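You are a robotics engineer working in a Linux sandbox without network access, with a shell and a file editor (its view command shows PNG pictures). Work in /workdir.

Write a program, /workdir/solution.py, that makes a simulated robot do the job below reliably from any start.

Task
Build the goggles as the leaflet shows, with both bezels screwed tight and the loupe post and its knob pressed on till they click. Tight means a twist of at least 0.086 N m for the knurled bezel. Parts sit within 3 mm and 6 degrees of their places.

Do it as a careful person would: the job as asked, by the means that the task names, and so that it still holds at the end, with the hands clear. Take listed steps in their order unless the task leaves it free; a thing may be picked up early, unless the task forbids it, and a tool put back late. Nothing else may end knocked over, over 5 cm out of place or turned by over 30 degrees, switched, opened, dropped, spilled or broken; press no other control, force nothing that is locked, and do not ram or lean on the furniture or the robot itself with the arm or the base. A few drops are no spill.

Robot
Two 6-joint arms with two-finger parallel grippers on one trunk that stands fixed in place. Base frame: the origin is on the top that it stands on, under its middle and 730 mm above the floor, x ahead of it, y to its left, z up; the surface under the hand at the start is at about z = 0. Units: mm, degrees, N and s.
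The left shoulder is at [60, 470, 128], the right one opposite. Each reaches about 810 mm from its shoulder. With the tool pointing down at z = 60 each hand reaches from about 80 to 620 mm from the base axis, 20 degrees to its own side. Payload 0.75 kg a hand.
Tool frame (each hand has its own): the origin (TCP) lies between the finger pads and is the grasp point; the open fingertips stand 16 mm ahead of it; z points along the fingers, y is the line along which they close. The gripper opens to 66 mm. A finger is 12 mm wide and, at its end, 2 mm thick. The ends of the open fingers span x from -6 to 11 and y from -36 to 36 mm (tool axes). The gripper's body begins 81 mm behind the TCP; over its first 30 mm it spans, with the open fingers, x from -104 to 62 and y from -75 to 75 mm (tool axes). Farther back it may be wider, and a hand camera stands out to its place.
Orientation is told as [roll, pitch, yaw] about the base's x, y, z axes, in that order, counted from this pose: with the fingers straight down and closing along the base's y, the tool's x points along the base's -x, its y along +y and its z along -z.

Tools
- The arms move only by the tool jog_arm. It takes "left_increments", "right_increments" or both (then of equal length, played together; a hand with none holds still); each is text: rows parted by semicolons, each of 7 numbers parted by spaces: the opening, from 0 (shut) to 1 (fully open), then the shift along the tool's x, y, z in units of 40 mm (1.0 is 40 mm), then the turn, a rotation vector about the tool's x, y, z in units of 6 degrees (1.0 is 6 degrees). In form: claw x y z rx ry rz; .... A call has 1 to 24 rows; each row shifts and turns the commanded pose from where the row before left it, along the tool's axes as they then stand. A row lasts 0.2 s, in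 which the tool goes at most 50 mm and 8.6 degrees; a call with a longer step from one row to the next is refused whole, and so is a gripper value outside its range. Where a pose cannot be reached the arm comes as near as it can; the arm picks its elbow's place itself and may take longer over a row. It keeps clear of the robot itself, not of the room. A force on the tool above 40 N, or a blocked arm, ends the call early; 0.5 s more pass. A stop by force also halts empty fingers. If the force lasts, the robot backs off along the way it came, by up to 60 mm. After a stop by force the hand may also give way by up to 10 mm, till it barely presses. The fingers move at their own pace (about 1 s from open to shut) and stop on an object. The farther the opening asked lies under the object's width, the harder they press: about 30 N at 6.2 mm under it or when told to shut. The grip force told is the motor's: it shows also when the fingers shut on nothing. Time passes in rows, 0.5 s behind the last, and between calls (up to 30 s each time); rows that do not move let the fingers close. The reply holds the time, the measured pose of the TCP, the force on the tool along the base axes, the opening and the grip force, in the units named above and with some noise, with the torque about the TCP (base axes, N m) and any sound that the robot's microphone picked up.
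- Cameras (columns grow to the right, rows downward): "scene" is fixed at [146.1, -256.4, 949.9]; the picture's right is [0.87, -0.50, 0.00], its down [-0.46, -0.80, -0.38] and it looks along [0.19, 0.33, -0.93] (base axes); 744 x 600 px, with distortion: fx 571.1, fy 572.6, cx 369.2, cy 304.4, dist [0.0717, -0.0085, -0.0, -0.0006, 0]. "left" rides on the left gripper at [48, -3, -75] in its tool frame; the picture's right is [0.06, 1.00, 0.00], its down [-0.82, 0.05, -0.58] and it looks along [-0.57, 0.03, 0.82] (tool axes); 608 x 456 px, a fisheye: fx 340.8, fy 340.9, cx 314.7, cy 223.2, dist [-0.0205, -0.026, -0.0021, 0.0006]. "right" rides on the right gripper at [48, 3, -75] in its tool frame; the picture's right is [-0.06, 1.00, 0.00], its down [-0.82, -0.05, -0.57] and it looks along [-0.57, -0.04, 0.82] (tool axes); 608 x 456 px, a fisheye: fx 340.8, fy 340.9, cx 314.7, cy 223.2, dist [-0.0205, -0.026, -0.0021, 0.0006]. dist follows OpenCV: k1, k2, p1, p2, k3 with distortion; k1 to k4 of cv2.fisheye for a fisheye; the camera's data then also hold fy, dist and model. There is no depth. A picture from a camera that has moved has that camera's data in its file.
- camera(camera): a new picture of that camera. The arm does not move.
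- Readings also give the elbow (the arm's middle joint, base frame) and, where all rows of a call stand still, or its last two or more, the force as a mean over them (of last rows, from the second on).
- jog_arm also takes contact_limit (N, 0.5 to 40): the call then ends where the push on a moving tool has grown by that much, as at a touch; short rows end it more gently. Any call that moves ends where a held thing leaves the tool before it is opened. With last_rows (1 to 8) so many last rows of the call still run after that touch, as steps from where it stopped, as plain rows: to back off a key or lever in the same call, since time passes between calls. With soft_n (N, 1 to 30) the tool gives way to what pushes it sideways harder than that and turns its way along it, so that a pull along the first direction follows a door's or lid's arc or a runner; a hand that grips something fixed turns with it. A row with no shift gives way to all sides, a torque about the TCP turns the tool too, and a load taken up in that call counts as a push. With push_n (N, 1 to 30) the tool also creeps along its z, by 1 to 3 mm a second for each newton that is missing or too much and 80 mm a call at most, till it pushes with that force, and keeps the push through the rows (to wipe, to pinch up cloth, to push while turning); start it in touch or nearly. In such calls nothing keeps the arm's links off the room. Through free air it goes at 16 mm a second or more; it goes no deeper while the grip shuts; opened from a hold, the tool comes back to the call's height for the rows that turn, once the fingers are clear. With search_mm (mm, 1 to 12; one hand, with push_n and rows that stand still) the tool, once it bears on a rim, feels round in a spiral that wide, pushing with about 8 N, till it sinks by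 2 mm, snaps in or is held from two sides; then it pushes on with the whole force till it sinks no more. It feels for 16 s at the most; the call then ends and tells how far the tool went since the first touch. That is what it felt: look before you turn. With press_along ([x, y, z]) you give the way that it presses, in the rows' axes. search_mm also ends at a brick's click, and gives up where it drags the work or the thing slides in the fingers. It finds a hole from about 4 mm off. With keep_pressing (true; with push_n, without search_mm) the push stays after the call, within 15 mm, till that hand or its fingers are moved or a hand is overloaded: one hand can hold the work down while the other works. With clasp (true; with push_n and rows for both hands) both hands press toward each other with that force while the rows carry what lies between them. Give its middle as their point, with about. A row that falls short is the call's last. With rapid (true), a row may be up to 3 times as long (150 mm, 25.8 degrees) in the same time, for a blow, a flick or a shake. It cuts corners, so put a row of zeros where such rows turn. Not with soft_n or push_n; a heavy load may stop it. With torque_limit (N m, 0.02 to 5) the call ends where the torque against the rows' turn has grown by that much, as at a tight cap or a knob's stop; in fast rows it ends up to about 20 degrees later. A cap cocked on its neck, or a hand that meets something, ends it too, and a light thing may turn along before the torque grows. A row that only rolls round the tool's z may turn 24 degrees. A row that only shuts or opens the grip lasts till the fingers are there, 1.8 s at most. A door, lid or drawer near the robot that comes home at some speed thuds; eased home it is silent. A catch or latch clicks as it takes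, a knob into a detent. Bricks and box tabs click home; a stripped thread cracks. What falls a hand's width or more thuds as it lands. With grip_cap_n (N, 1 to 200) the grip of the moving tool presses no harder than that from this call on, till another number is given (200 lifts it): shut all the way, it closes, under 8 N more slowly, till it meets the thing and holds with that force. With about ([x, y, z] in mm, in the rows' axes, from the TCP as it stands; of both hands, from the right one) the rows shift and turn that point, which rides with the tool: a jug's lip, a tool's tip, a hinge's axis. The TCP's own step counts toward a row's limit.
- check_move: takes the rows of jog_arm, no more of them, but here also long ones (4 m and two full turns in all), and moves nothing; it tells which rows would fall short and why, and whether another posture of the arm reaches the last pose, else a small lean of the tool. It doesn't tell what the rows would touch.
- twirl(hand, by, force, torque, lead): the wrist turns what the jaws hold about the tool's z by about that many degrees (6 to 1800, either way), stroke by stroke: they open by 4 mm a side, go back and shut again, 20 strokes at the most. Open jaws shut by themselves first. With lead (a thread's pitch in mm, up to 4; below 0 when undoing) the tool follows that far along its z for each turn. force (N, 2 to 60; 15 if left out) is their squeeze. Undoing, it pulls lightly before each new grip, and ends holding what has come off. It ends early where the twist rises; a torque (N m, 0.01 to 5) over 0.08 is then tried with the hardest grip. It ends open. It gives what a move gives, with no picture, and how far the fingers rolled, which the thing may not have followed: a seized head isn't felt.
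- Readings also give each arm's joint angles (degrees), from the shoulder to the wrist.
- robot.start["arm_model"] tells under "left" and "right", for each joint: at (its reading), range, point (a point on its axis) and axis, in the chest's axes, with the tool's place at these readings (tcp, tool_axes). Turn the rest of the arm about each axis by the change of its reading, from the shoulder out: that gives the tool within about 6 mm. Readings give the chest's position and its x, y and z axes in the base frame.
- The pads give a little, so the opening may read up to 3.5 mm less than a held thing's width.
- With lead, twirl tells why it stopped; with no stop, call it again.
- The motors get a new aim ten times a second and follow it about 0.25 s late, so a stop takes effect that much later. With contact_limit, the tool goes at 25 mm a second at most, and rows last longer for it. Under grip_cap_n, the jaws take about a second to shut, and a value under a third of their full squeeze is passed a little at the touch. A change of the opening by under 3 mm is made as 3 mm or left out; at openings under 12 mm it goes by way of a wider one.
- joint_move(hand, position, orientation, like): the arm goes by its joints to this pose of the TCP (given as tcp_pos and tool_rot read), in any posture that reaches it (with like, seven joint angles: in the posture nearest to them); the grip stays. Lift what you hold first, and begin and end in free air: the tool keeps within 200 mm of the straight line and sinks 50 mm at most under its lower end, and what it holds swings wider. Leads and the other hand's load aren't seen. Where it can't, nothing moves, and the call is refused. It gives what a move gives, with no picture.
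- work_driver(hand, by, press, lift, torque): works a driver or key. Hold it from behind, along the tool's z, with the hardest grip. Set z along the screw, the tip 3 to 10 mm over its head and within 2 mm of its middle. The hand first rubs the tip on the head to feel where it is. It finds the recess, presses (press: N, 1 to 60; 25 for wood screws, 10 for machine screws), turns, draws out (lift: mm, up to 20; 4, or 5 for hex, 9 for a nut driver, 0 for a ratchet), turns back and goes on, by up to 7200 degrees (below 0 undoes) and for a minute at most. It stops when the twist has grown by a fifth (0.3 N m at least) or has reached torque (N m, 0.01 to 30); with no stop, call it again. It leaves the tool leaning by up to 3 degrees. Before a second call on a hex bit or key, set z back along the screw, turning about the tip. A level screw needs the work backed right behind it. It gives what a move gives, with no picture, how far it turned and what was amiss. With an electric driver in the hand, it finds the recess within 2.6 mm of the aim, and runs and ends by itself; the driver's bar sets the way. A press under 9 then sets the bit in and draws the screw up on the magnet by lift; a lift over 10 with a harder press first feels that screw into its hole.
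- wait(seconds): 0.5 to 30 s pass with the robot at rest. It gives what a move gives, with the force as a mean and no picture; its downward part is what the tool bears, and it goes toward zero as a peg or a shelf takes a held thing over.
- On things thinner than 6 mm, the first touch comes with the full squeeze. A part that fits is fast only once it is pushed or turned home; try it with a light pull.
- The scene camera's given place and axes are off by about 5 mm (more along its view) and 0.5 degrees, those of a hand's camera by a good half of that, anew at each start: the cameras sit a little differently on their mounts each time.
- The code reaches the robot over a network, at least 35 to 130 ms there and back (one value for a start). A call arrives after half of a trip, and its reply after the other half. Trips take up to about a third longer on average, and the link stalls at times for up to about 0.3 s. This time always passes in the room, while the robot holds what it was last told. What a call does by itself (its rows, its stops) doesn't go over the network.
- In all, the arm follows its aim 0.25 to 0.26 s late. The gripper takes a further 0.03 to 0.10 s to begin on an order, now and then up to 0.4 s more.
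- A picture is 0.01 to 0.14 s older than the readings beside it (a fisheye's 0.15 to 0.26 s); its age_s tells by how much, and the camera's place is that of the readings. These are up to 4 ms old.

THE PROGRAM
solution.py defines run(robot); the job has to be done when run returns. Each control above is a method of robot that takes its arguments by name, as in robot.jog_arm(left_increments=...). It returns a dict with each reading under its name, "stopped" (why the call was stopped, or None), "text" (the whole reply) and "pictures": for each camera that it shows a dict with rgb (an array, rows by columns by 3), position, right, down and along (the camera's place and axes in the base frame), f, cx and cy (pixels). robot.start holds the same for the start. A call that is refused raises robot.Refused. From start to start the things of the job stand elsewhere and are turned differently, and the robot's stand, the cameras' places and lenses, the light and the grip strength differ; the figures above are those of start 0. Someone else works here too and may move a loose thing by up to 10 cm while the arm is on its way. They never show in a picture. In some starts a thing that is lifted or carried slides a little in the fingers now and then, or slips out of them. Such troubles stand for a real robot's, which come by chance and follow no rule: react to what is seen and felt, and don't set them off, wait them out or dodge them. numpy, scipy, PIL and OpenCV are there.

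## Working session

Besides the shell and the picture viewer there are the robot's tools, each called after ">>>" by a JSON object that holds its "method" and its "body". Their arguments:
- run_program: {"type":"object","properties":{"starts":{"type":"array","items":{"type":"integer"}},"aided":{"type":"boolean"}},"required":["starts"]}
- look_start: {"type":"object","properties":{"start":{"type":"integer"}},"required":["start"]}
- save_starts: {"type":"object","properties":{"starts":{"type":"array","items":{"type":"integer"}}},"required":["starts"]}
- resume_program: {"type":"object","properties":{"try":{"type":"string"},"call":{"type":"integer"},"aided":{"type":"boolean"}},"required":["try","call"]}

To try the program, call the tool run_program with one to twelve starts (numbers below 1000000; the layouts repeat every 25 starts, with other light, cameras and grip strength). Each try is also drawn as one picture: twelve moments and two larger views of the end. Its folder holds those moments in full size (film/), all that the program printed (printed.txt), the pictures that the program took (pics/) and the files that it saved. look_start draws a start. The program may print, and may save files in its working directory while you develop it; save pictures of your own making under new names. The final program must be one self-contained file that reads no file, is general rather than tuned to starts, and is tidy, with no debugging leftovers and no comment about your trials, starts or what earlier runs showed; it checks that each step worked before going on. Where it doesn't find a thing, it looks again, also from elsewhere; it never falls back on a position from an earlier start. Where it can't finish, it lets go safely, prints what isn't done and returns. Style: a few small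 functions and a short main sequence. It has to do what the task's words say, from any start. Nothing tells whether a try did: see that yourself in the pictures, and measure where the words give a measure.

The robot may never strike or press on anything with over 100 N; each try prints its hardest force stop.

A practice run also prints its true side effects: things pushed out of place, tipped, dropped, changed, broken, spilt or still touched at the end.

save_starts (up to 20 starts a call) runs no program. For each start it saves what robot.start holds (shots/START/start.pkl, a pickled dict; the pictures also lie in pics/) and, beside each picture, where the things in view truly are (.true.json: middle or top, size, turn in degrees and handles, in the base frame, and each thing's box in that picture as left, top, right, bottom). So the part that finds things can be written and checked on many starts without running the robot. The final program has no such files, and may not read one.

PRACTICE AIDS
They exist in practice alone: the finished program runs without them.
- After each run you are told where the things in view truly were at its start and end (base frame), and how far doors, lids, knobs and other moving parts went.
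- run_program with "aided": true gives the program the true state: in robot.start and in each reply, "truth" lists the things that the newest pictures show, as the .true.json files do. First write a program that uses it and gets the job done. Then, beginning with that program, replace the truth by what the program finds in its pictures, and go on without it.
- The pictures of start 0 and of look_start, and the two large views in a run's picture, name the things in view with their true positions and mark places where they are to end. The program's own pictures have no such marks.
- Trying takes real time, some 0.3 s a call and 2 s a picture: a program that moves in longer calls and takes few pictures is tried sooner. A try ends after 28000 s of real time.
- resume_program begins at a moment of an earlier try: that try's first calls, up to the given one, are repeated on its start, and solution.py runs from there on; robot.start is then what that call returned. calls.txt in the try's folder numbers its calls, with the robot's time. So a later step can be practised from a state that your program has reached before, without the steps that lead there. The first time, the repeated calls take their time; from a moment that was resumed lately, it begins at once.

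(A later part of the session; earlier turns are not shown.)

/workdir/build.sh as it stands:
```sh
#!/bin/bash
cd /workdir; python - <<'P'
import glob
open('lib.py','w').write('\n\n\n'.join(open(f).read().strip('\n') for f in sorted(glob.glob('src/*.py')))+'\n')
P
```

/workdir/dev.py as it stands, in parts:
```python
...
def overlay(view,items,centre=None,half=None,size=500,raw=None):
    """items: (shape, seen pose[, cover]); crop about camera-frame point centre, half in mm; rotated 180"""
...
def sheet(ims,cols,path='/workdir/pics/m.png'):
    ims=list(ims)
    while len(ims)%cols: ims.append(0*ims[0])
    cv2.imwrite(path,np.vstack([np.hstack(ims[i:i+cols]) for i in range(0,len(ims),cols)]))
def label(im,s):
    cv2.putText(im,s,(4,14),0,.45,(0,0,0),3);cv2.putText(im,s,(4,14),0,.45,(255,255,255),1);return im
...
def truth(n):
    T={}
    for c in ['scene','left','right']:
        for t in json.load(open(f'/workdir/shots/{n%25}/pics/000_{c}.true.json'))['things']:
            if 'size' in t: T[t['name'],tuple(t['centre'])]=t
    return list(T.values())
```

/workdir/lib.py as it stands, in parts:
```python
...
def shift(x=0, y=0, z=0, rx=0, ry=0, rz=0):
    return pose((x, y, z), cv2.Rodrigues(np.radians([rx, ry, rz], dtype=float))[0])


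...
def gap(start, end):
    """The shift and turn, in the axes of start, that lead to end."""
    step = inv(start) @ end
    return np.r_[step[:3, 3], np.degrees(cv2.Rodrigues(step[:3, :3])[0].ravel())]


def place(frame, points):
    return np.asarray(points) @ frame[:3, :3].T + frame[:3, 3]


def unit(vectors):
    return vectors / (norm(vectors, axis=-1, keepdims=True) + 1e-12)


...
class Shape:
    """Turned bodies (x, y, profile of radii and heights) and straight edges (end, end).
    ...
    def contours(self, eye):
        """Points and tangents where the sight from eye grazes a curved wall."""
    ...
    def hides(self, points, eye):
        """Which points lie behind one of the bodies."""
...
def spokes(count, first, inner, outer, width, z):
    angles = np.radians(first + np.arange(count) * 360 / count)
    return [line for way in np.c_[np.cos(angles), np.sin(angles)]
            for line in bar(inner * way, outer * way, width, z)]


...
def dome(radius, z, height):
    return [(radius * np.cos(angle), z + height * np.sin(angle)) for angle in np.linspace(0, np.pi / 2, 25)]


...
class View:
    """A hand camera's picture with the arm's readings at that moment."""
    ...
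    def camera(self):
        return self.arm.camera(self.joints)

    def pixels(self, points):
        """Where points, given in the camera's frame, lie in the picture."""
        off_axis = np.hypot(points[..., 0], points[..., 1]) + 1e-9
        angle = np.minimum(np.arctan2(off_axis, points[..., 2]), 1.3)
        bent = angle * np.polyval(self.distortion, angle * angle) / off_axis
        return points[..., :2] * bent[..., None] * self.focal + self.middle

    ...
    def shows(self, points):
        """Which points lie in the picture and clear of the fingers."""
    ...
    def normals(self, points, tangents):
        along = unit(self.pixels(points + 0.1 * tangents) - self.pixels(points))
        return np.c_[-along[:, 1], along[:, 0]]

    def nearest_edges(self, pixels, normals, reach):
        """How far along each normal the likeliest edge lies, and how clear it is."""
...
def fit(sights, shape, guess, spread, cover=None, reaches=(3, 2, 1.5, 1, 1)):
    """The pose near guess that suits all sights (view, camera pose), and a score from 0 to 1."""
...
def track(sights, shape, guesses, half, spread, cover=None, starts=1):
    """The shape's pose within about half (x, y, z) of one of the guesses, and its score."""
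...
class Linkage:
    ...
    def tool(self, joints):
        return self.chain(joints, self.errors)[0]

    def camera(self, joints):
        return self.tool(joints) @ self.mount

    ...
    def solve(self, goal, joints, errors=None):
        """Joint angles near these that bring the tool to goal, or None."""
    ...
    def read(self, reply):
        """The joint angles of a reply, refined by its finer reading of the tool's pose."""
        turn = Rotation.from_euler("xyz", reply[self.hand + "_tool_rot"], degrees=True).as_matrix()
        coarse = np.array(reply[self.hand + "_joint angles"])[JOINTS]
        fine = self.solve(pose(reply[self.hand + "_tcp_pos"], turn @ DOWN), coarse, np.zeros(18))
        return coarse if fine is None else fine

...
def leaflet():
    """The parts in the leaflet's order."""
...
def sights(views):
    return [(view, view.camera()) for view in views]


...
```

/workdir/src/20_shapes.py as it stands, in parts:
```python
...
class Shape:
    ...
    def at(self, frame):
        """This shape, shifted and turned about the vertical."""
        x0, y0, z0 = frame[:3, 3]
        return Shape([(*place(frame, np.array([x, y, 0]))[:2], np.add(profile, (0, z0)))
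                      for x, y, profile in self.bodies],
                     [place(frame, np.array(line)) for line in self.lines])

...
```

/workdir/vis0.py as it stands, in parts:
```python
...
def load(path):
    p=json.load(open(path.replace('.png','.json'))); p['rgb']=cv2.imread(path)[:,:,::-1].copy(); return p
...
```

View /workdir/pics/m.png

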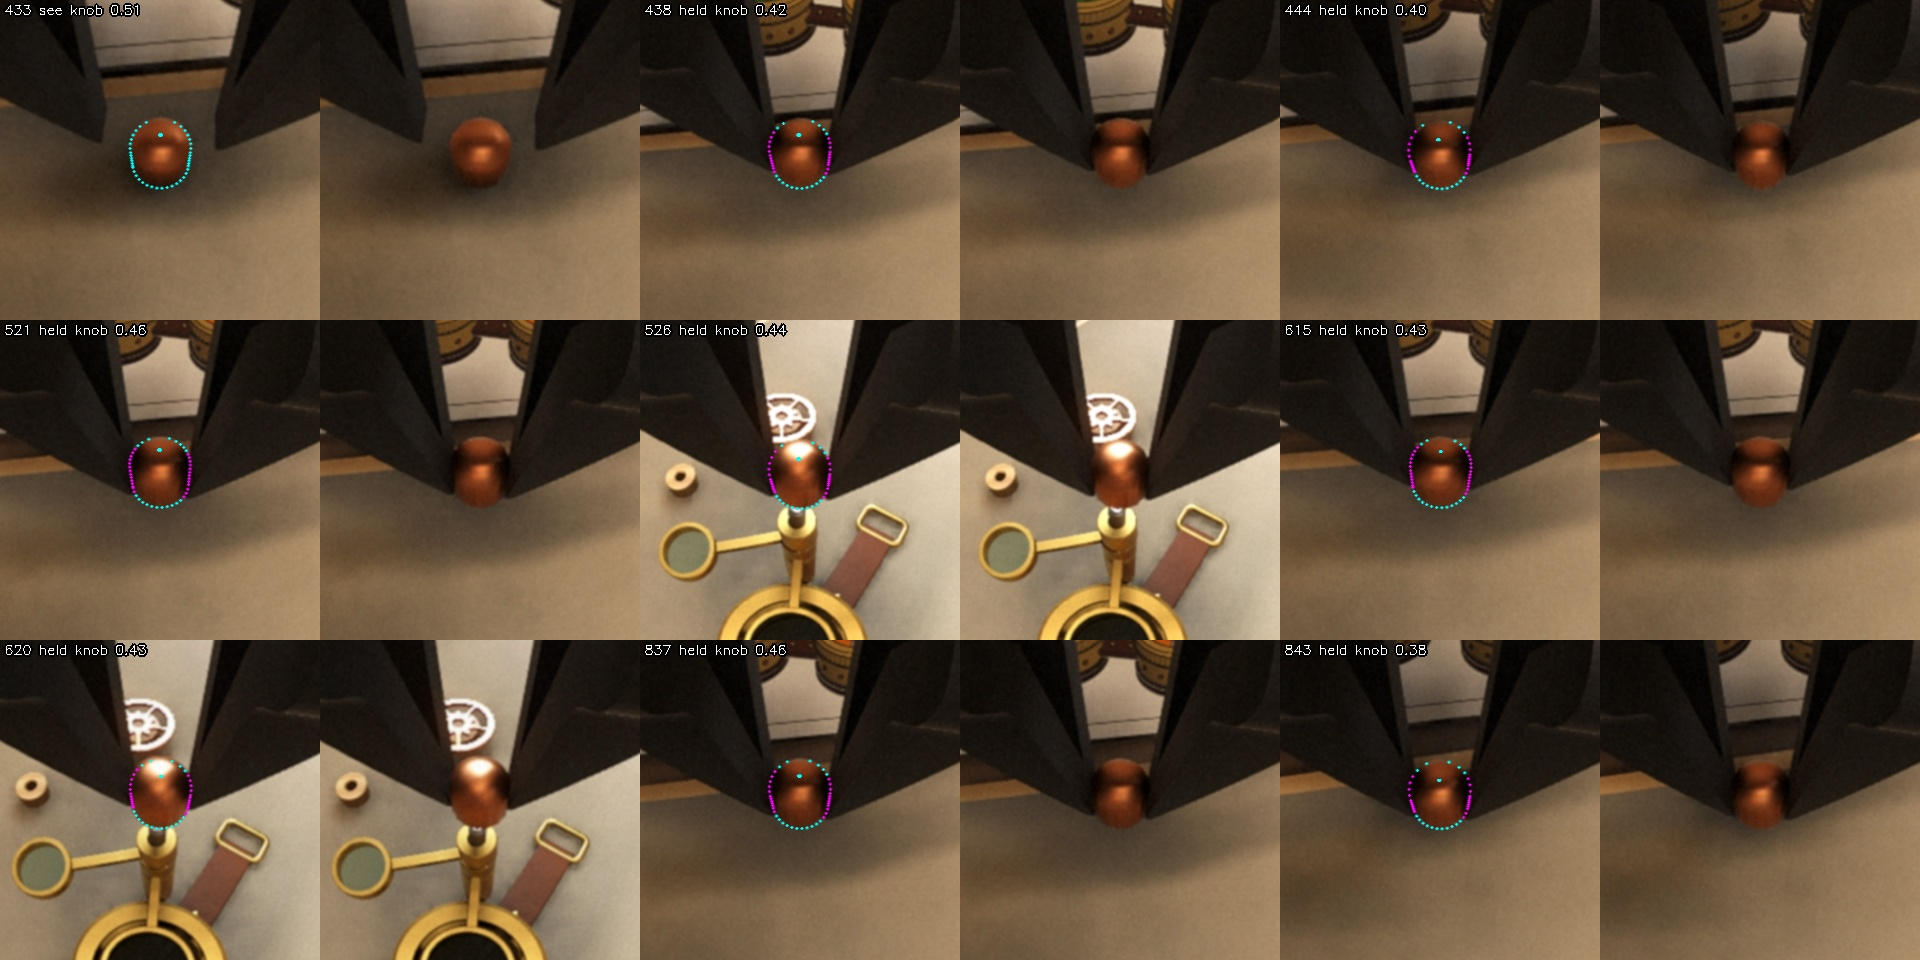

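```bash
cd /workdir; export OMP_NUM_THREADS=1 OPENBLAS_NUM_THREADS=1; python - <<'P'
from dev import *
for t in truth(13): print(t['name'],t['centre'],t['size'],t.get('turn'),{k:v for k,v in t.items() if k not in('name','centre','size','turn','box')})
R,P=pickle.load(open('runs/030_start13/rec.pkl','rb'))
B,_=pickle.load(open('runs/030_start13/state9.pkl','rb'));A={a.hand:a for a in B.arms}
ims=[]
for r in R:
    if r['name']=='knob' and r['n'] in (429,433,438,511,514,526,620,827):
        p=P[r['n']];p={**p,'rgb':cv2.imdecode(p['rgb'],1)}
        v=View(p,A[r['hand']],None,r['width'])
        c=place(r['seen'],(0,0,7))
        g=np.clip((p['rgb']/255.)**.7*255,0,255)
        ims+= [label(overlay(v,[],c,16,480,g),str(r['n']))]
sheet(ims,4)
P
cat geo.py | head -70
```

```text
goggle frame [325.0, 50.0, 27.0] [272.0, 58.0, 36.0] None {'yaw': -90.0, 'tilt': 0, 'foot_top_z': [9.0, 45.0]}
green lens [350.0, -165.0, 21.0] [48.0, 48.0, 4.0] None {'yaw': -90.0, 'tilt': 0, 'foot_top_z': [19.0, 23.0]}
orange lens [415.0, 220.0, 21.0] [48.0, 48.0, 4.0] None {'yaw': -90.0, 'tilt': 0, 'foot_top_z': [19.0, 23.0]}
copper cog fret [415.0, -110.0, 21.0] [48.0, 48.0, 3.0] None {'yaw': -90.0, 'tilt': 0, 'foot_top_z': [19.0, 22.0]}
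silver cross fret [350.0, 265.0, 21.0] [48.0, 48.0, 3.0] None {'yaw': -90.0, 'tilt': 0, 'foot_top_z': [19.0, 22.0]}
large loupe [436.0, 65.0, 15.0] [67.0, 34.0, 12.0] None {'yaw': -70.0, 'tilt': 0, 'foot_top_z': [9.0, 21.0]}
small loupe [497.0, -133.0, 15.0] [62.0, 24.0, 12.0] None {'yaw': -8.0, 'tilt': 0, 'foot_top_z': [9.0, 21.0]}
knurled bezel [218.0, 236.0, 15.0] [59.0, 59.0, 12.0] None {'yaw': 1.0, 'tilt': 0, 'foot_top_z': [9.0, 21.0]}
knurled bezel [197.0, -129.0, 13.0] [59.0, 59.0, 12.0] None {'yaw': -68.0, 'tilt': 14, 'foot_top_z': [-2.0, 28.0]}
loupe post [440.0, -35.0, 40.0] [14.0, 14.0, 62.0] None {'yaw': -90.0, 'tilt': 0, 'foot_top_z': [9.0, 71.0]}
copper knob [500.0, 169.0, 17.0] [16.0, 16.0, 15.0] None {'yaw': -144.0, 'tilt': 0, 'foot_top_z': [9.0, 24.0]}
beige project board [370.0, 50.0, 10.0] [860.0, 330.0, 19.0] None {'yaw': -90.0, 'tilt': 0, 'foot_top_z': [0.0, 19.0]}
goggles leaflet [640.0, 50.0, 133.0] [420.0, 193.0, 265.0] None {'yaw': -90.0, 'tilt': 0, 'foot_top_z': [0.0, 265.0]}
"""joint refinement of the shapes' numbers. sets: list of (A,V,M) with M[i].kind, M[i].views (indices), optional .cover"""
from dev import *
def params(sh):
    P=[]
    seen=[]
    for b,(x,y,pr) in enumerate(sh.bodies):
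        if x: P.append(('x',b))
        if y: P.append(('y',b))
        if any(pr is q for q in seen): continue
        seen.append(pr)
        for i,(r,z) in enumerate(pr):
            if r: P.append(('r',b,i))
            P.append(('z',b,i))
    if sh.lines: P+=[('lw',),('lz',)]
    return P
def apply(sh,P,x):
    cp={};B=[[a,b,cp.setdefault(id(pr),np.array(pr,float))] for a,b,pr in sh.bodies];L=np.array(sh.lines,float)
    for p,v in zip(P,x):
        if p[0] in'xy': B[p[1]]['xy'.index(p[0])]+=v
        elif p[0] in 'rz': B[p[1]][2][p[2],'rz'.index(p[0])]+=v
        elif p[0]=='lz': L[...,2]+=v
        else: d=unit(L[0::2]-L[1::2])*v/2;L[0::2]+=d;L[1::2]-=d
    return Shape([tuple(b) for b in B],list(L),sh.period)
def allpts(sh,eye):
    p,t=sh.contours(eye);return np.vstack([sh.points,p]),np.vstack([sh.tangents,t])
def refine(sets,shapes,fixed,reaches=(1.5,1.2,1,1,1,1),sd=.4):
    names=list(shapes);PP={k:params(shapes[k]) for k in names};off=dict(zip(names,np.cumsum([0]+[len(PP[k]) for k in names])));G=sum(map(len,PP.values()))
    tot=np.zeros(G);pri=np.array([1e4 if fixed(k,p,shapes[k]) else sd**-2 for k in names for p in PP[k]])*len(sets)
    for A,V,M in sets:
        for v in V: v.j=np.zeros(6)
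    for reach in reaches:
        D={k:[apply(shapes[k],PP[k],e) for e in np.eye(len(PP[k]))*1e-5] for k in names};H=np.diag(pri);g=-pri*tot;back=[];stat={};inf=np.zeros(G)
        for A,V,M in sets:
            n=36+6*len(M)+6*len(V);N=np.zeros((n+G,n+G));b=np.zeros(n+G)
            sp=np.r_[np.tile(ERROR_SPREAD,2),np.ravel([m.spread for m in M]),np.tile([.2,.2,.2,.05,.05,.05],len(V))]
            N[:n,:n]=np.diag(sp**-2.);b[:n]=sp**-2.*np.concatenate([-a.errors for a in A]+[gap(m.pose,m.guess) for m in M]+[-v.j for v in V])
            for mi,m in enumerate(M):
                sh=shapes[m.kind]
                for i in m.views:
                    v=V[i];tool,mv=v.arm.chain(v.joints,v.arm.errors);C=tool@v.arm.mount@shift(*v.j);S=inv(C)@m.pose;eye=inv(S)[:3,3]
                    P,T=allpts(sh,eye);keep=~sh.hides(P,eye)&v.shows(place(S,P))
                    if getattr(m,'cover',None): keep&=~m.cover.hides(P,eye)
                    if keep.sum()<10: continue
                    dP=[allpts(s,eye)[0] for s in D[m.kind]];dP=np.array([(d-P)[keep]*1e5 if len(d)==len(P) else 0*P[keep] for d in dP])
                    p=P[keep];X=place(S,p);u=v.pixels(X);nn=v.normals(X,T[keep]@S[:3,:3].T);o,w=v.nearest_edges(u,nn,reach)
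                    sl=np.stack([((v.pixels(X+.01*ax)-u)*nn).sum(1)*100 for ax in S[:3,:3].T],1);J6=np.c_[sl,np.radians(np.cross(p,sl))]
                    J=np.c_[-J6@effect(mv,m.pose),J6,-J6@effect(free_twists(C),m.pose),np.einsum('knj,nj->nk',dP,sl)]
                    ix=np.r_[18*A.index(v.arm)+np.arange(18),36+6*mi+np.arange(6),36+6*len(M)+6*i+np.arange(6),n+off[m.kind]+np.arange(len(dP))]
                    W=J.T*w*300/(len(p)+50);N[np.ix_(ix,ix)]+=W@J;b[ix]+=W@o
                    st=stat.setdefault(m.kind,np.zeros((2,len(sh.points)+1)));idx=np.minimum(np.nonzero(keep)[0],len(sh.points));np.add.at(st[0],idx,w);np.add.at(st[1],idx,1)
            K=np.linalg.solve(N[:n,:n],np.c_[N[:n,n:],b[:n]]);H+=N[n:,n:]-N[n:,:n]@K[:,:-1];g+=b[n:]-N[n:,:n]@K[:,-1];back.append(K)
        dx=np.linalg.solve(H,g)*1.4;tot+=dx
        for (A,V,M),K in zip(sets,back):
            s=1.4*K[:,-1]-K[:,:-1]@dx
            for k,a in enumerate(A): a.errors=a.errors+s[18*k:18*k+18]
            for k,m in enumerate(M): m.pose=m.pose@shift(*s[36+6*k:42+6*k])
            for k,v in enumerate(V): v.j=v.j+s[36+6*len(M)+6*k:42+6*len(M)+6*k]
        old=dict(shapes)
        for k in names: shapes[k]=apply(shapes[k],PP[k],dx[off[k]:off[k]+len(PP[k])])
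    for k in names:
        if k not in stat: continue
        sh=shapes[k];print(k,'score %.2f'%(stat[k][0].sum()/stat[k][1].sum()),'contour %.2f'%(stat[k][0,-1]/(stat[k][1,-1]+1e-9)))
        for (x,y,pr),(x0,y0,p0) in zip(sh.bodies,old[k].bodies):
            def q(r,z):
                m=np.r_[(abs(np.hypot(old[k].points[:,0]-x0,old[k].points[:,1]-y0)-r)<1e-6)&(abs(old[k].points[:,2]-z)<1e-6),False];c=stat[k][1,m].sum()
                return '%d'%(100*stat[k][0,m].sum()/c) if c>20 else '-'
            print('   %.2f %.2f'%(x,y),' '.join('(%.2f,%.2f):%s'%(*a,q(*b)) for a,b in zip(pr,p0)))
        if sh.lines: print('   lines w %.2f z %.2f'%(norm(sh.lines[0][0]-sh.lines[1][0]),sh.lines[0][0][2]))
    print('jitter',np.std([v.j for A,V,M in sets for v in V],0));E=np.array([a.errors for A,V,M in sets for a in A])
    for k in (0,1): print('errors mean',E[k::2].mean(0),'\n  sd',E[k::2].std(0))
```

View /workdir/pics/m.png

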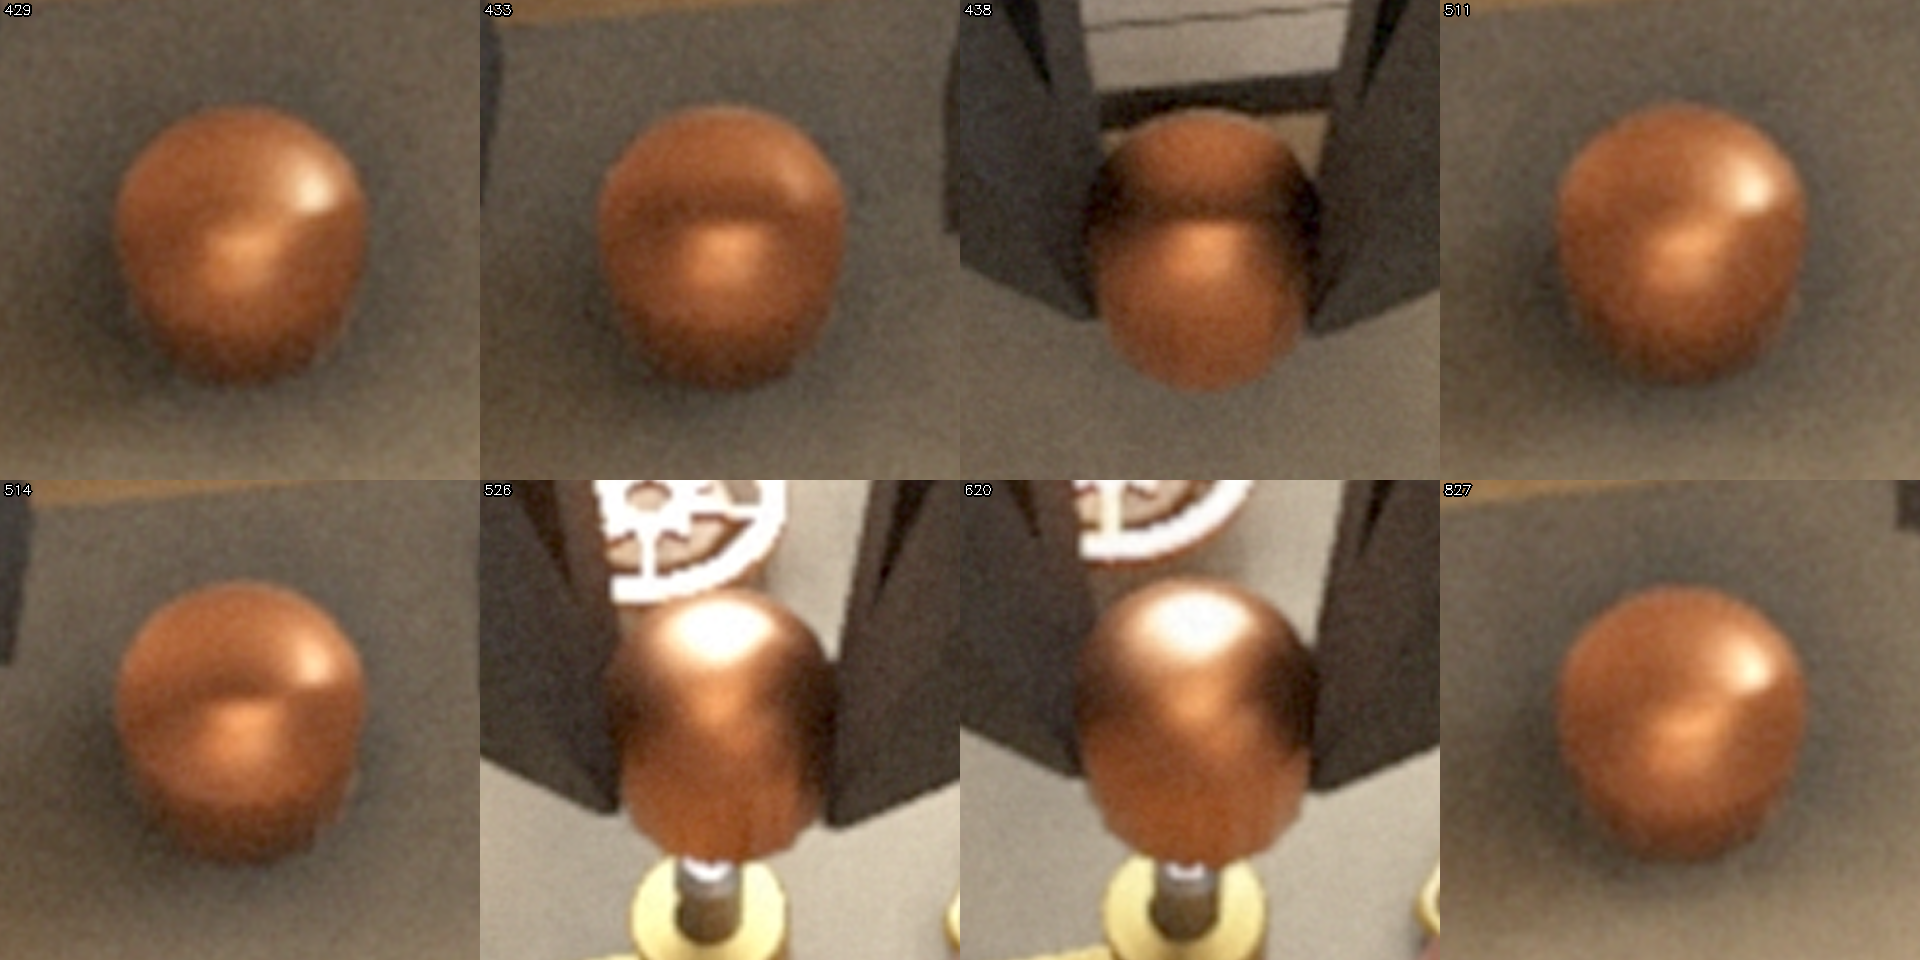

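```bash
cd /workdir; export OMP_NUM_THREADS=1 OPENBLAS_NUM_THREADS=1; sed -i 's/profile\[sharp \& (profile\[:, 0\] > 0)\]/profile[sharp \& (profile[:, 0] > 0.1)]/' src/20_shapes.py; ./build.sh
cat > ih.py <<'P'
from dev import *
def load(run):
    R,P=pickle.load(open('runs/%s/rec.pkl'%run,'rb'));M=pickle.load(open('runs/%s/moves.pkl'%run,'rb'))
    B,_=pickle.load(open(sorted(glob.glob('runs/%s/state*.pkl'%run))[-1],'rb'));A={a.hand:a for a in B.arms};off=max(P)-max(i+1 for i,m in enumerate(M) if m[0]=='camera')
    def view(r):
        a=A[r['hand']];return View({**P[r['n']],'rgb':cv2.imdecode(P[r['n']]['rgb'],1)},a,a.read(M[r['n']-2-off][2]),r['width'])
    return R,M,A,view,off
def picks(run):
    R,M,A,view,off=load(run);parts={p.name:p for p in leaflet()};out=[]
    for i,r in enumerate(R):
        if r['kind']=='held':
            if R[i-1]['kind']=='see' and R[i-1]['name']==r['name']:
                n=max(k for k in range(R[i-1]['n'],r['n']) if 'grip_cap_n' in M[k-1-off][1]);a=A[r['hand']]
                out.append((parts[r['name']],view(R[i-1]),R[i-1]['seen'],a.read(M[n-1-off][2]),[]))
            v=view(r);v.n=r['n'];out[-1][4].append(v)
    return out
if __name__=='__main__':
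  for run in sys.argv[2:]:
    for part,v0,seen,j,V in picks(run):
        if sys.argv[1] not in part.name+'.': continue
        F,s=fit(sights([v0]),part.shape,v0.camera()@seen,[3,3,.05,.05,.05,.3]);held=inv(v0.arm.tool(j))@F
        closing=held[1,:3];pivot=shift(*part.grip,rz=np.degrees(np.arctan2(-closing[0],closing[1])));guess=held@pivot;y=guess[1,3];guess[1,3]=0;sh=part.shape.at(inv(pivot))
        print(run,part.name,'see %.2f'%s,'y %.2f'%y,guess[:3,3])
        for v in V:
            S=[(v,v.arm.mount)]
            a,sa=track(S,sh,[guess],(1,0,0),[1,.15,.05,.1,.1,4 if part.shape.period else .1])
            b,sb=track(S,sh,[guess@shift(ry=x) for x in (0,-6,6)],(3,0,3),[3,.15,2,.5,5,4],starts=3)
            print('   ',v.n,'%.2f %.2f'%(sa,sb),gap(guess,a)[[0,1,5]],gap(guess,b))
P
python ih.py . 030_start13 030_start1 029_start0 029_start2 | sed 's/  */ /g;s/\[ /[/g;s/ \]/]/g'
python - <<'P'
import pickle,collections
for run in ['029_start0','030_start13']:
    M=pickle.load(open('/workdir/runs/%s/moves.pkl'%run,'rb'));T=collections.defaultdict(list)
    for k,kw,r in M:
        rows=len((kw.get('left_increments') or kw.get('right_increments') or '').split(';'))
        T[k,'push' if 'push_n' in kw else 'torque' if 'torque_limit' in kw else 'grip' if 'grip_cap_n' in kw else '', 1 if rows==1 else 5 if rows<=5 else 24].append(r['real'])
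    for k,v in T.items(): print(run,k,len(v),'%.1f'%(sum(v)/len(v)),'%.0f'%sum(v))
P
```

```text
030_start13 right bezel see 0.70 y 0.78 [0.29 0. 16.81]
 66 0.60 0.61 [0.05 -0.03 -0.] [0. -0.03 0.09 -0.17 0.31 -0.]
 71 0.60 0.61 [0.04 0.02 -0.] [0.11 0.02 -0.3 -0.25 0.01 -0.01]
 74 0.62 0.62 [0.03 0.04 -0.] [-0.06 0.03 0.2 -0.17 0.35 -0.]
030_start13 loupe post see 0.57 y 0.34 [3.56 0. 15.91]
 172 0.68 0.70 [0.04 0.02 0.] [-0.41 0.02 0.68 0.12 -0.51 0.]
 177 0.62 0.65 [0.06 0.08 0.] [-0.55 0.1 0.95 0.22 -0.9 0.]
 180 0.57 0.58 [-0.05 0.07 0.] [-0.39 0.07 0.54 0.1 -0.39 -0.]
 199 0.49 0.61 [0.96 0.06 0.] [-1. 0.1 1.23 0.17 1.39 0.]
 202 0.53 0.62 [0.95 0.1 0.] [-0.86 0.08 0.98 0.14 1.64 -0.]
 218 0.42 0.57 [-0.98 0.07 0.] [-1.72 0.05 2.16 0.17 2.07 -0.]
 221 0.43 0.61 [-0.69 0.11 -0.] [-1.02 0.09 1.01 0.2 2.95 -0.01]
 236 0.43 0.65 [-0.29 0.01 0.] [-1.03 0.02 0.87 0.06 4.66 -0.]
 240 0.42 0.60 [-0.25 0.01 0.] [-1.21 0.01 1.22 0.04 4.27 -0.]
 257 0.46 0.65 [0.6 0.07 0.] [-1.21 0.05 0.9 0.12 6.3 -0.01]
030_start13 loupe post see 0.58 y -0.02 [4.09 0. 16.26]
 286 0.64 0.66 [-0.23 0.02 0.] [-0.29 0.05 0.12 0.32 -0.18 0.]
 291 0.61 0.61 [-0.23 0.04 -0.] [-0.54 0.06 0.54 0.22 -0.67 0.]
 294 0.56 0.58 [-0.27 0.02 -0.] [-0.57 0.03 0.49 0.07 -0.55 0.]
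030_start13 large loupe see 0.71 y 0.56 [3.63 0. 14.92]
 327 0.64 0.69 [0.13 -0.07 -0.35] [-0.03 -0. -0.07 0.42 1.63 0.02]
 332 0.65 0.68 [0.13 -0.04 -0.46] [0.05 -0. -0.09 0.22 0.99 -0.23]
 335 0.64 0.70 [0.18 -0.01 -0.4] [-0.12 0.04 0.07 0.88 1.98 0.19]
030_start13 small loupe see 0.65 y -0.31 [4.02 0. 15.03]
 385 0.63 0.64 [0.24 -0.04 -0.16] [0.18 -0.06 -0.46 -0.35 -1.03 -0.03]
 391 0.55 0.61 [0.1 0.07 -0.06] [0.24 0.06 -0.62 -0.22 -1.28 0.15]
 394 0.53 0.57 [0.12 0.09 -0.16] [0.07 0.05 -0.39 -0.25 -1.18 0.14]
030_start13 knob see 0.56 y -0.38 [4. 0. 16.45]
 438 0.42 0.47 [-0.04 -0.06 0.] [-1.51 -0.12 2.78 -0.08 -2.83 0.01]
 444 0.41 0.46 [-0.08 0.02 -0.] [-1.13 -0.01 2.12 0.02 -2.21 0.]
030_start13 knob see 0.53 y -0.48 [3.32 0. 15.2]
 521 0.42 0.51 [0.29 -0.02 0.] [-0.83 -0.05 1.82 -0.22 -0.55 0.01]
 526 0.48 0.55 [0.24 -0.03 0.] [-0.36 0.01 0.95 -0.16 1.61 0.01]
 531 0.48 0.53 [0.08 0.02 -0.] [-0.92 0.02 1.85 -0.16 -0.09 0.01]
030_start13 knob see 0.60 y 0.29 [4.74 0. 17.28]
 615 0.46 0.44 [-0.27 -0.02 0.] [-0.89 0.01 1.12 -0.05 0.21 0.01]
 620 0.49 0.52 [-0.13 0.04 0.] [-0.51 0.05 0.6 -0.42 1.73 0.03]
 625 0.44 0.49 [-0.12 0.03 0.] [-0.02 0.04 -0.37 -0.1 2.23 0.01]
030_start13 knob see 0.53 y 0.06 [4.32 0. 16.1]
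 660 0.39 0.49 [0.23 0.13 0.] [-1.05 0.08 2.22 -0.05 -4.01 0.]
 665 0.42 0.52 [0.13 0.02 0.] [-0.37 0.06 0.85 -0.25 1.9 0.01]
 670 0.40 0.43 [0.02 -0.09 -0.] [0.11 -0.04 -0.09 -0.17 -0.35 0.01]
030_start13 knob see 0.56 y 0.03 [4.69 0. 16.77]
 748 0.49 0.49 [0.2 0.08 0.] [0.03 0.1 0.32 -0.01 0.98 0.01]
 754 0.37 0.41 [0.18 -0.11 0.] [-0.53 -0.05 1.35 -0.07 -1.12 0.01]
030_start13 knob see 0.53 y 0.23 [3.03 0. 15.48]
 837 0.47 0.54 [-0.01 0.04 0.] [-0.91 0.02 1.47 -0.16 -0.15 0.01]
 843 0.39 0.41 [-0.07 -0.01 -0.] [0.01 -0.09 0.07 -0.01 -3.26 -0.]
030_start1 right bezel see 0.75 y 0.14 [0.88 0. 15.68]
 67 0.62 0.62 [-0.15 0.03 0.] [-0.13 0.01 0.04 -0.34 -0.27 -0.01]
 72 0.62 0.62 [-0.19 0.02 0.] [-0.18 0. -0.01 -0.19 -0.17 -0.02]
 85 0.63 0.63 [-0.22 0.02 0.] [-0.23 0.01 0.1 -0.29 -0.04 0.01]
030_start1 loupe post see 0.60 y 0.38 [5.23 0. 17.35]
 176 0.70 0.70 [0.14 0.05 -0.] [-0.19 0.05 0.61 -0.25 -0.31 -0.]
 181 0.61 0.63 [0.11 0.02 0.] [-0.47 0.04 1.09 -0.21 -0.67 -0.]
 192 0.59 0.63 [0.13 0.08 0.] [-0.71 0.09 1.54 -0.19 -1. -0.]
 201 0.42 0.64 [-0.81 0.02 -0.] [-1.01 0.08 1.64 -0.17 1.27 -0.]
 205 0.39 0.67 [-0.46 0.12 -0.] [-1.12 0.1 1.92 -0.17 0.97 -0.]
 221 0.41 0.66 [-1.21 0.09 -0.] [-1.04 0.07 1.34 -0.14 2.94 0.]
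 226 0.41 0.66 [-0.93 0.12 -0.] [-1.1 0.08 1.49 -0.15 2.78 0.]
030_start1 large loupe see 0.63 y 0.39 [3.53 0. 16.19]
 272 0.55 0.62 [0.12 -0.24 -0.79] [-0.39 -0.13 0.39 -0.21 2.4 -0.38]
 277 0.58 0.65 [0.08 0.05 -0.73] [-0.39 0.02 0.61 0.38 1.76 -0.27]
 283 0.56 0.65 [0.15 0.05 -0.59] [-0.39 0.04 0.59 0.18 1.95 -0.25]
029_start0 green lens see 0.80 y -0.57 [5.47 0. 16.32]
 69 0.77 0.78 [-0.19 0.03 -0.] [-0.52 0.08 0.5 -0.4 0.48 -0.03]
 74 0.76 0.78 [-0.31 -0.04 -0.] [-0.88 -0.01 0.81 -0.25 0.9 -0.03]
 77 0.75 0.80 [-0.31 -0.02 -0.] [-1.06 0.01 1.06 -0.25 1.17 -0.02]
029_start0 orange lens see 0.86 y 0.10 [4.61 0. 16.]
 113 0.80 0.83 [0.35 0.05 0.] [0.47 0.05 -0.24 0.12 -1.32 0.02]
 118 0.70 0.82 [0.28 0.08 0.] [0.4 0.08 -0.11 -0.14 -2.16 0.03]
 126 0.75 0.81 [0.7 0.06 0.] [0.42 0.03 -0.19 0.19 -2.5 -0.01]
029_start0 cog fret see 0.68 y -0.14 [4.78 0. 15.7]
 163 0.60 0.66 [0.44 0. -0.12] [-0.5 0.1 1.21 -0.21 0.48 -0.2]
 168 0.59 0.69 [0.51 0.05 0.05] [-0.81 0.09 1.51 0.09 0.73 0.02]
 171 0.61 0.68 [0.62 0.04 -0.04] [-0.54 0.03 1.23 0.11 0.27 -0.06]
029_start0 cross fret see 0.78 y 0.59 [3.39 0. 15.79]
 207 0.66 0.68 [-0.32 0.03 0.16] [-0.63 0.02 0.64 -0.02 1. 0.06]
 212 0.64 0.65 [-0.18 -0.03 0.16] [0. -0.01 -0.28 -0.17 -0.31 0.15]
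 215 0.68 0.69 [-0.17 -0.03 0.22] [-0.22 -0.02 0.1 0.16 0.65 0.29]
029_start0 left bezel see 0.74 y -0.25 [0.91 0. 16.3]
 241 0.65 0.66 [0.66 0.14 -0.] [0.63 0.13 -0.12 -0.11 0.53 -0.]
 246 0.65 0.66 [0.55 0.08 -0.] [0.51 0.06 -0.06 -0.24 0.44 -0.01]
 249 0.68 0.69 [0.54 0.08 -0.] [0.46 0.08 0.01 -0.13 0.65 -0.]
029_start0 right bezel see 0.66 y 0.59 [0.48 0. 16.6]
 408 0.64 0.64 [0.16 0.01 0.] [0.1 0.01 0.24 -0.23 0.08 -0.01]
 413 0.62 0.64 [0.16 -0.06 0.] [0.09 -0.05 0.33 0.01 -0.13 -0.]
 417 0.64 0.67 [0.12 -0.04 0.] [-0. -0.03 0.5 -0.15 0.07 0.01]
029_start2 green lens see 0.68 y -2.11 [4.26 0. 16.05]
 72 0.65 0.76 [-0.27 -0.11 0.] [-1.1 -0.05 1.27 -0.56 0.61 -0.02]
 77 0.69 0.74 [-0.37 0.06 0.] [-1.04 -0. 0.96 -0.04 0.56 -0.01]
 80 0.65 0.75 [-0.4 0.01 0.] [-1.3 -0. 1.28 -0.03 0.95 -0.03]
029_start2 orange lens see 0.84 y -0.01 [3.01 0. 16.21]
 121 0.82 0.84 [0.14 0.06 -0.] [0.38 0.06 -0.68 -0.04 -1.45 -0.01]
029_start2 orange lens see 0.84 y 2.79 [3.24 0. 15.43]
 199 0.81 0.84 [0.27 0.04 -0.] [0.52 0.05 -0.73 0.05 -1.07 0.]
 204 0.74 0.81 [0.23 0.08 -0.] [0.57 0.05 -0.94 0.06 -2.09 -0.01]
 208 0.78 0.81 [0.18 0.12 -0.] [0.53 0.05 -0.83 0.05 -1.84 -0.02]
029_start2 cog fret see 0.66 y -0.16 [6.08 0. 16.84]
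 242 0.37 0.58 [1.61 0.14 1.45] [1.34 0.03 1.3 -0.09 0.31 -1.72]
 247 0.44 0.57 [1.76 0.17 1.34] [1.11 0.06 1.47 -0.02 0.62 -1.09]
 256 0.26 0.59 [0.01 0.12 -0.39] [1.15 0.09 1.38 -0.21 0.53 1.55]
029_start2 cross fret see 0.76 y -0.27 [2.3 0. 16.31]
 289 0.69 0.73 [-0.25 -0.01 0.08] [-0.63 -0.05 0.93 0.17 0.72 0.14]
 294 0.72 0.73 [-0.21 0.1 0.06] [-0.27 0.1 0.15 0.39 0.21 0.14]
 298 0.74 0.74 [-0.24 0.02 0.07] [-0.39 0.02 0.32 0.36 0.63 0.16]
029_start2 left bezel see 0.71 y -0.24 [0.01 0. 16.52]
 325 0.67 0.67 [0.21 0.05 0.] [0.21 0.05 0.07 -0.31 -0.2 0.]
 330 0.70 0.71 [0.15 0.03 0.] [0.07 0.02 0.25 -0.21 0.07 0.]
 333 0.71 0.72 [0.14 0.03 0.] [0.05 0.02 0.27 -0.16 0.17 -0.01]
029_start2 right bezel see 0.71 y -0.11 [0.04 0. 15.82]
 442 0.64 0.65 [-0.13 0.12 -0.] [-0.11 0.13 -0.11 -0.02 0.1 -0.]
 447 0.57 0.57 [-0.17 0.07 0.] [-0.24 0.08 0.26 -0.08 0.08 0.]
 456 0.61 0.61 [-0.2 0.08 0.] [-0.35 0.09 0.34 -0.17 0.67 0.02]
 494 0.33 0.57 [-0.47 -0.01 -0.] [-0.55 0.05 -0.04 0.06 6.24 0.01]
 499 0.35 0.61 [-0.44 0.04 -0.] [-0.6 0.08 0.01 0.18 6.41 0.01]Traceback (most recent call last):
  File "<stdin>", line 6, in <module>
KeyError: 'real'
```

```bash
cd /workdir; export OMP_NUM_THREADS=1 OPENBLAS_NUM_THREADS=1; cat > refit.py <<'P'
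from ih import *
def data(runs,name):
    D=[]
    for run in runs:
        for part,v0,seen,j,V in picks(run):
            if name not in part.name: continue
            F,s=fit(sights([v0]),part.shape,v0.camera()@seen,[3,3,.05,.05,.05,.3]);held=inv(v0.arm.tool(j))@F;D.append([v0,inv(v0.camera())@F,'see'])
            held[1,3]-=place(held,part.grip)[1]
            for v in V[:2]:
                a,sa=fit([(v,v.arm.mount)],part.shape,held,[1,1,.05,.1,.1,1]);b,sb=fit([(v,v.arm.mount)],part.shape,held,[3,3,3,4,4,4])
                if sb-sa<.11: D.append([v,inv(v.arm.mount)@a,'held'])
        R,M,A,view,off=load(run)
        for i,r in enumerate(R):
            if r['kind']=='see' and name in r['name'] and i+1<len(R) and R[i+1]['kind']=='see' and R[i+1]['name']==r['name']: D.append([view(r),r['seen'],'far'])
    return D
def allpts(sh,eye):
    p,t=sh.contours(eye);return np.vstack([sh.points,p]),np.vstack([sh.tangents,t])
def refit(D,make,x,sd,tilt=.3):
    x=x0=np.array(x,float);G=len(x);base=[d[1].copy() for d in D];sp=np.array([2,2,.25,tilt,tilt,2.])
    for reach in (1.5,1.5,1.2,1,1,1,1,1):
        sh=make(x);ds=[make(x+e) for e in np.eye(G)*1e-5];H=np.diag(np.array(sd,float)**-2.)*len(D)/4;g=H@(x0-x);back=[];sc={}
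        for d,b0 in zip(D,base):
            v,S,kind=d;eye=inv(S)[:3,3];P,T=allpts(sh,eye);keep=~sh.hides(P,eye)&v.shows(place(S,P))
            dP=[allpts(s,eye)[0] for s in ds];dP=np.array([(q-P)[keep]*1e5 if len(q)==len(P) else 0*P[keep] for q in dP])
            p=P[keep];X=place(S,p);u=v.pixels(X);nn=v.normals(X,T[keep]@S[:3,:3].T);o,w=v.nearest_edges(u,nn,reach);sc.setdefault(kind,[]).append(w.sum()/(len(w)+10))
            sl=np.stack([((v.pixels(X+.01*ax)-u)*nn).sum(1)*100 for ax in S[:3,:3].T],1);J=np.c_[sl,np.radians(np.cross(p,sl)),np.einsum('knj,nj->nk',dP,sl)]
            W=J.T*w*300/(len(p)+50);N=W@J;b=W@o;N[:6,:6]+=np.diag(sp**-2);b[:6]+=sp**-2*gap(S,b0)
            K=np.linalg.solve(N[:6,:6],np.c_[N[:6,6:],b[:6]]);H=H+N[6:,6:]-N[6:,:6]@K[:,:-1];g=g+b[6:]-N[6:,:6]@K[:,-1];back.append(K)
        dx=np.linalg.solve(H,g);x=x+dx
        for d,K in zip(D,back): d[1]=d[1]@shift(*(K[:,-1]-K[:,:-1]@dx))
        if reach==1: last={k:round(np.mean(s),3) for k,s in sc.items()}
    own=np.array([gap(b,fit([(d[0],np.eye(4))],make(x),d[1],[3,3,3,3,3,3])[0]) for d,b in zip(D,base)])
    print(len(D),x,last,'\n   free z',own[:,2].mean().round(2),own[:,2].std().round(2),'moved',np.mean([place(inv(b),d[1][:3,3])[:2]@unit(inv(b)[:2,3]) for d,b in zip(D,base)]).round(2));return x
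if __name__=='__main__':
    runs=['030_start13','030_start1','029_start0','029_start2']
    for s in (.001,.5):
        refit(data(runs,'knob'),lambda x:Shape([(0,0,[(x[0],0)]+dome(x[1],x[2],x[3]))]),[7.9,8,9,6],[s,s,2*s,2*s])
        refit(data(runs,'post'),lambda x:Shape([(0,0,[(x[0],x[1]),(x[2],x[3]),(x[4],x[5]),(x[6],x[7]),(1.8,x[8]),(0,x[8])])]),[6.8,12,6.8,27.2,2.8,27.2,2.9,61,62],[s]*9)
        refit(data(runs,'lens'),lambda x:Shape([(0,0,[(x[0],x[1]),(x[2],x[3]),(0,x[3])])]),[23.3,.5,23.8,4],[s,s,s,.001])
        for n,b,c,f in(('cog',[(4.1, 3), (4.1, 0.5)],5,-90),('cross',[(7, 0.5), (7, 3), (5.5, 3), (5.5, 0.5)],4,0)):
            refit(data(runs,n),lambda x:Shape([(0,0,[(x[0],.5),(x[1],3),(x[2],3),(x[3],.5)]),(0,0,np.add(b,(x[4],0)))],spokes(c,f,11,19,x[5],3)),[23.2,23.65,19.2,20,0,1.7],[s]*6)
        for n,r in(('large',17),('small',12)):
            refit(data(runs,n),lambda x:Shape([(0,0,[(r+x[0],x[1]),(r+x[2],x[3]),(r+x[4],x[5]),(r+x[6],x[7])]),(x[14],0,[(x[8],0),(x[9],12),(x[10],12),(x[11],0)])],bar((r+1,0),(37,0),x[12],x[13])),[.6,0,-.2,4,-2.45,4.7,-1.7,3.5,6.85,6.85,2.8,3.2,3.9,2.7,44],[s]*15)
P
python refit.py
```

```text
24 [7.9 8.  9.  6. ] {'see': np.float64(0.558), 'held': np.float64(0.451), 'far': np.float64(0.591)} 
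   free z 0.99 0.63 moved 0.11
12 [ 6.8 12.   6.8 27.2  2.8 27.2  2.9 61.  62. ] {'see': np.float64(0.585), 'held': np.float64(0.654), 'far': np.float64(0.625)} 
   free z 1.53 1.1 moved 0.05
17 [23.3  0.5 23.8  4. ] {'see': np.float64(0.818), 'held': np.float64(0.789), 'far': np.float64(0.82)} 
   free z -0.02 0.48 moved 0.03
8 [23.2  23.65 19.2  20.    0.    1.7 ] {'see': np.float64(0.687), 'held': np.float64(0.56), 'far': np.float64(0.704)} 
   free z 0.6 1.12 moved 0.04
8 [23.2  23.65 19.2  20.    0.    1.7 ] {'see': np.float64(0.776), 'held': np.float64(0.706), 'far': np.float64(0.815)} 
   free z 0.35 0.31 moved 0.05
8 [ 0.6  -0.   -0.2   4.   -2.45  4.7  -1.7   3.5   6.85  6.85  2.8   3.2   3.9   2.7  44.  ] {'see': np.float64(0.671), 'held': np.float64(0.625), 'far': np.float64(0.721)} 
   free z 1.12 0.52 moved 0.06
4 [ 0.6   0.   -0.2   4.   -2.45  4.7  -1.7   3.5   6.85  6.85  2.8   3.2   3.9   2.7  44.  ] {'see': np.float64(0.701), 'held': np.float64(0.612), 'far': np.float64(0.728)} 
   free z -0.19 0.6 moved -0.02
24 [ 7.37  7.95 10.16  6.75] {'see': np.float64(0.632), 'held': np.float64(0.523), 'far': np.float64(0.631)} 
   free z -0.12 0.53 moved 0.68
12 [ 6.92 11.73  6.95 26.99  3.03 27.92  3.   60.65 61.94] {'see': np.float64(0.614), 'held': np.float64(0.679), 'far': np.float64(0.66)} 
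   free z -0.01 0.5 moved -0.23
17 [23.33  0.36 23.82  4.  ] {'see': np.float64(0.821), 'held': np.float64(0.793), 'far': np.float64(0.819)} 
   free z -0.13 0.48 moved -0.02
8 [22.77 23.79 19.34 19.38  0.25  1.7 ] {'see': np.float64(0.762), 'held': np.float64(0.599), 'far': np.float64(0.758)} 
   free z 0.12 0.69 moved -0.14
8 [22.95 23.64 19.26 21.07  0.16  1.79] {'see': np.float64(0.828), 'held': np.float64(0.779), 'far': np.float64(0.844)} 
   free z 0.1 0.24 moved 0.02
8 [ 0.02 -0.02 -0.08  4.33 -1.92  4.38 -1.59  3.55  6.92  6.85  3.14  2.84  3.85  2.45 44.2 ] {'see': np.float64(0.796), 'held': np.float64(0.777), 'far': np.float64(0.823)} 
   free z 0.01 0.4 moved 0.3
4 [ 0.69  0.86 -0.23  3.99 -2.07  4.17 -1.58  3.59  6.96  6.59  3.14  3.61  3.61  2.51 44.23] {'see': np.float64(0.803), 'held': np.float64(0.726), 'far': np.float64(0.822)} 
   free z -0.1 0.24 moved -0.25
```

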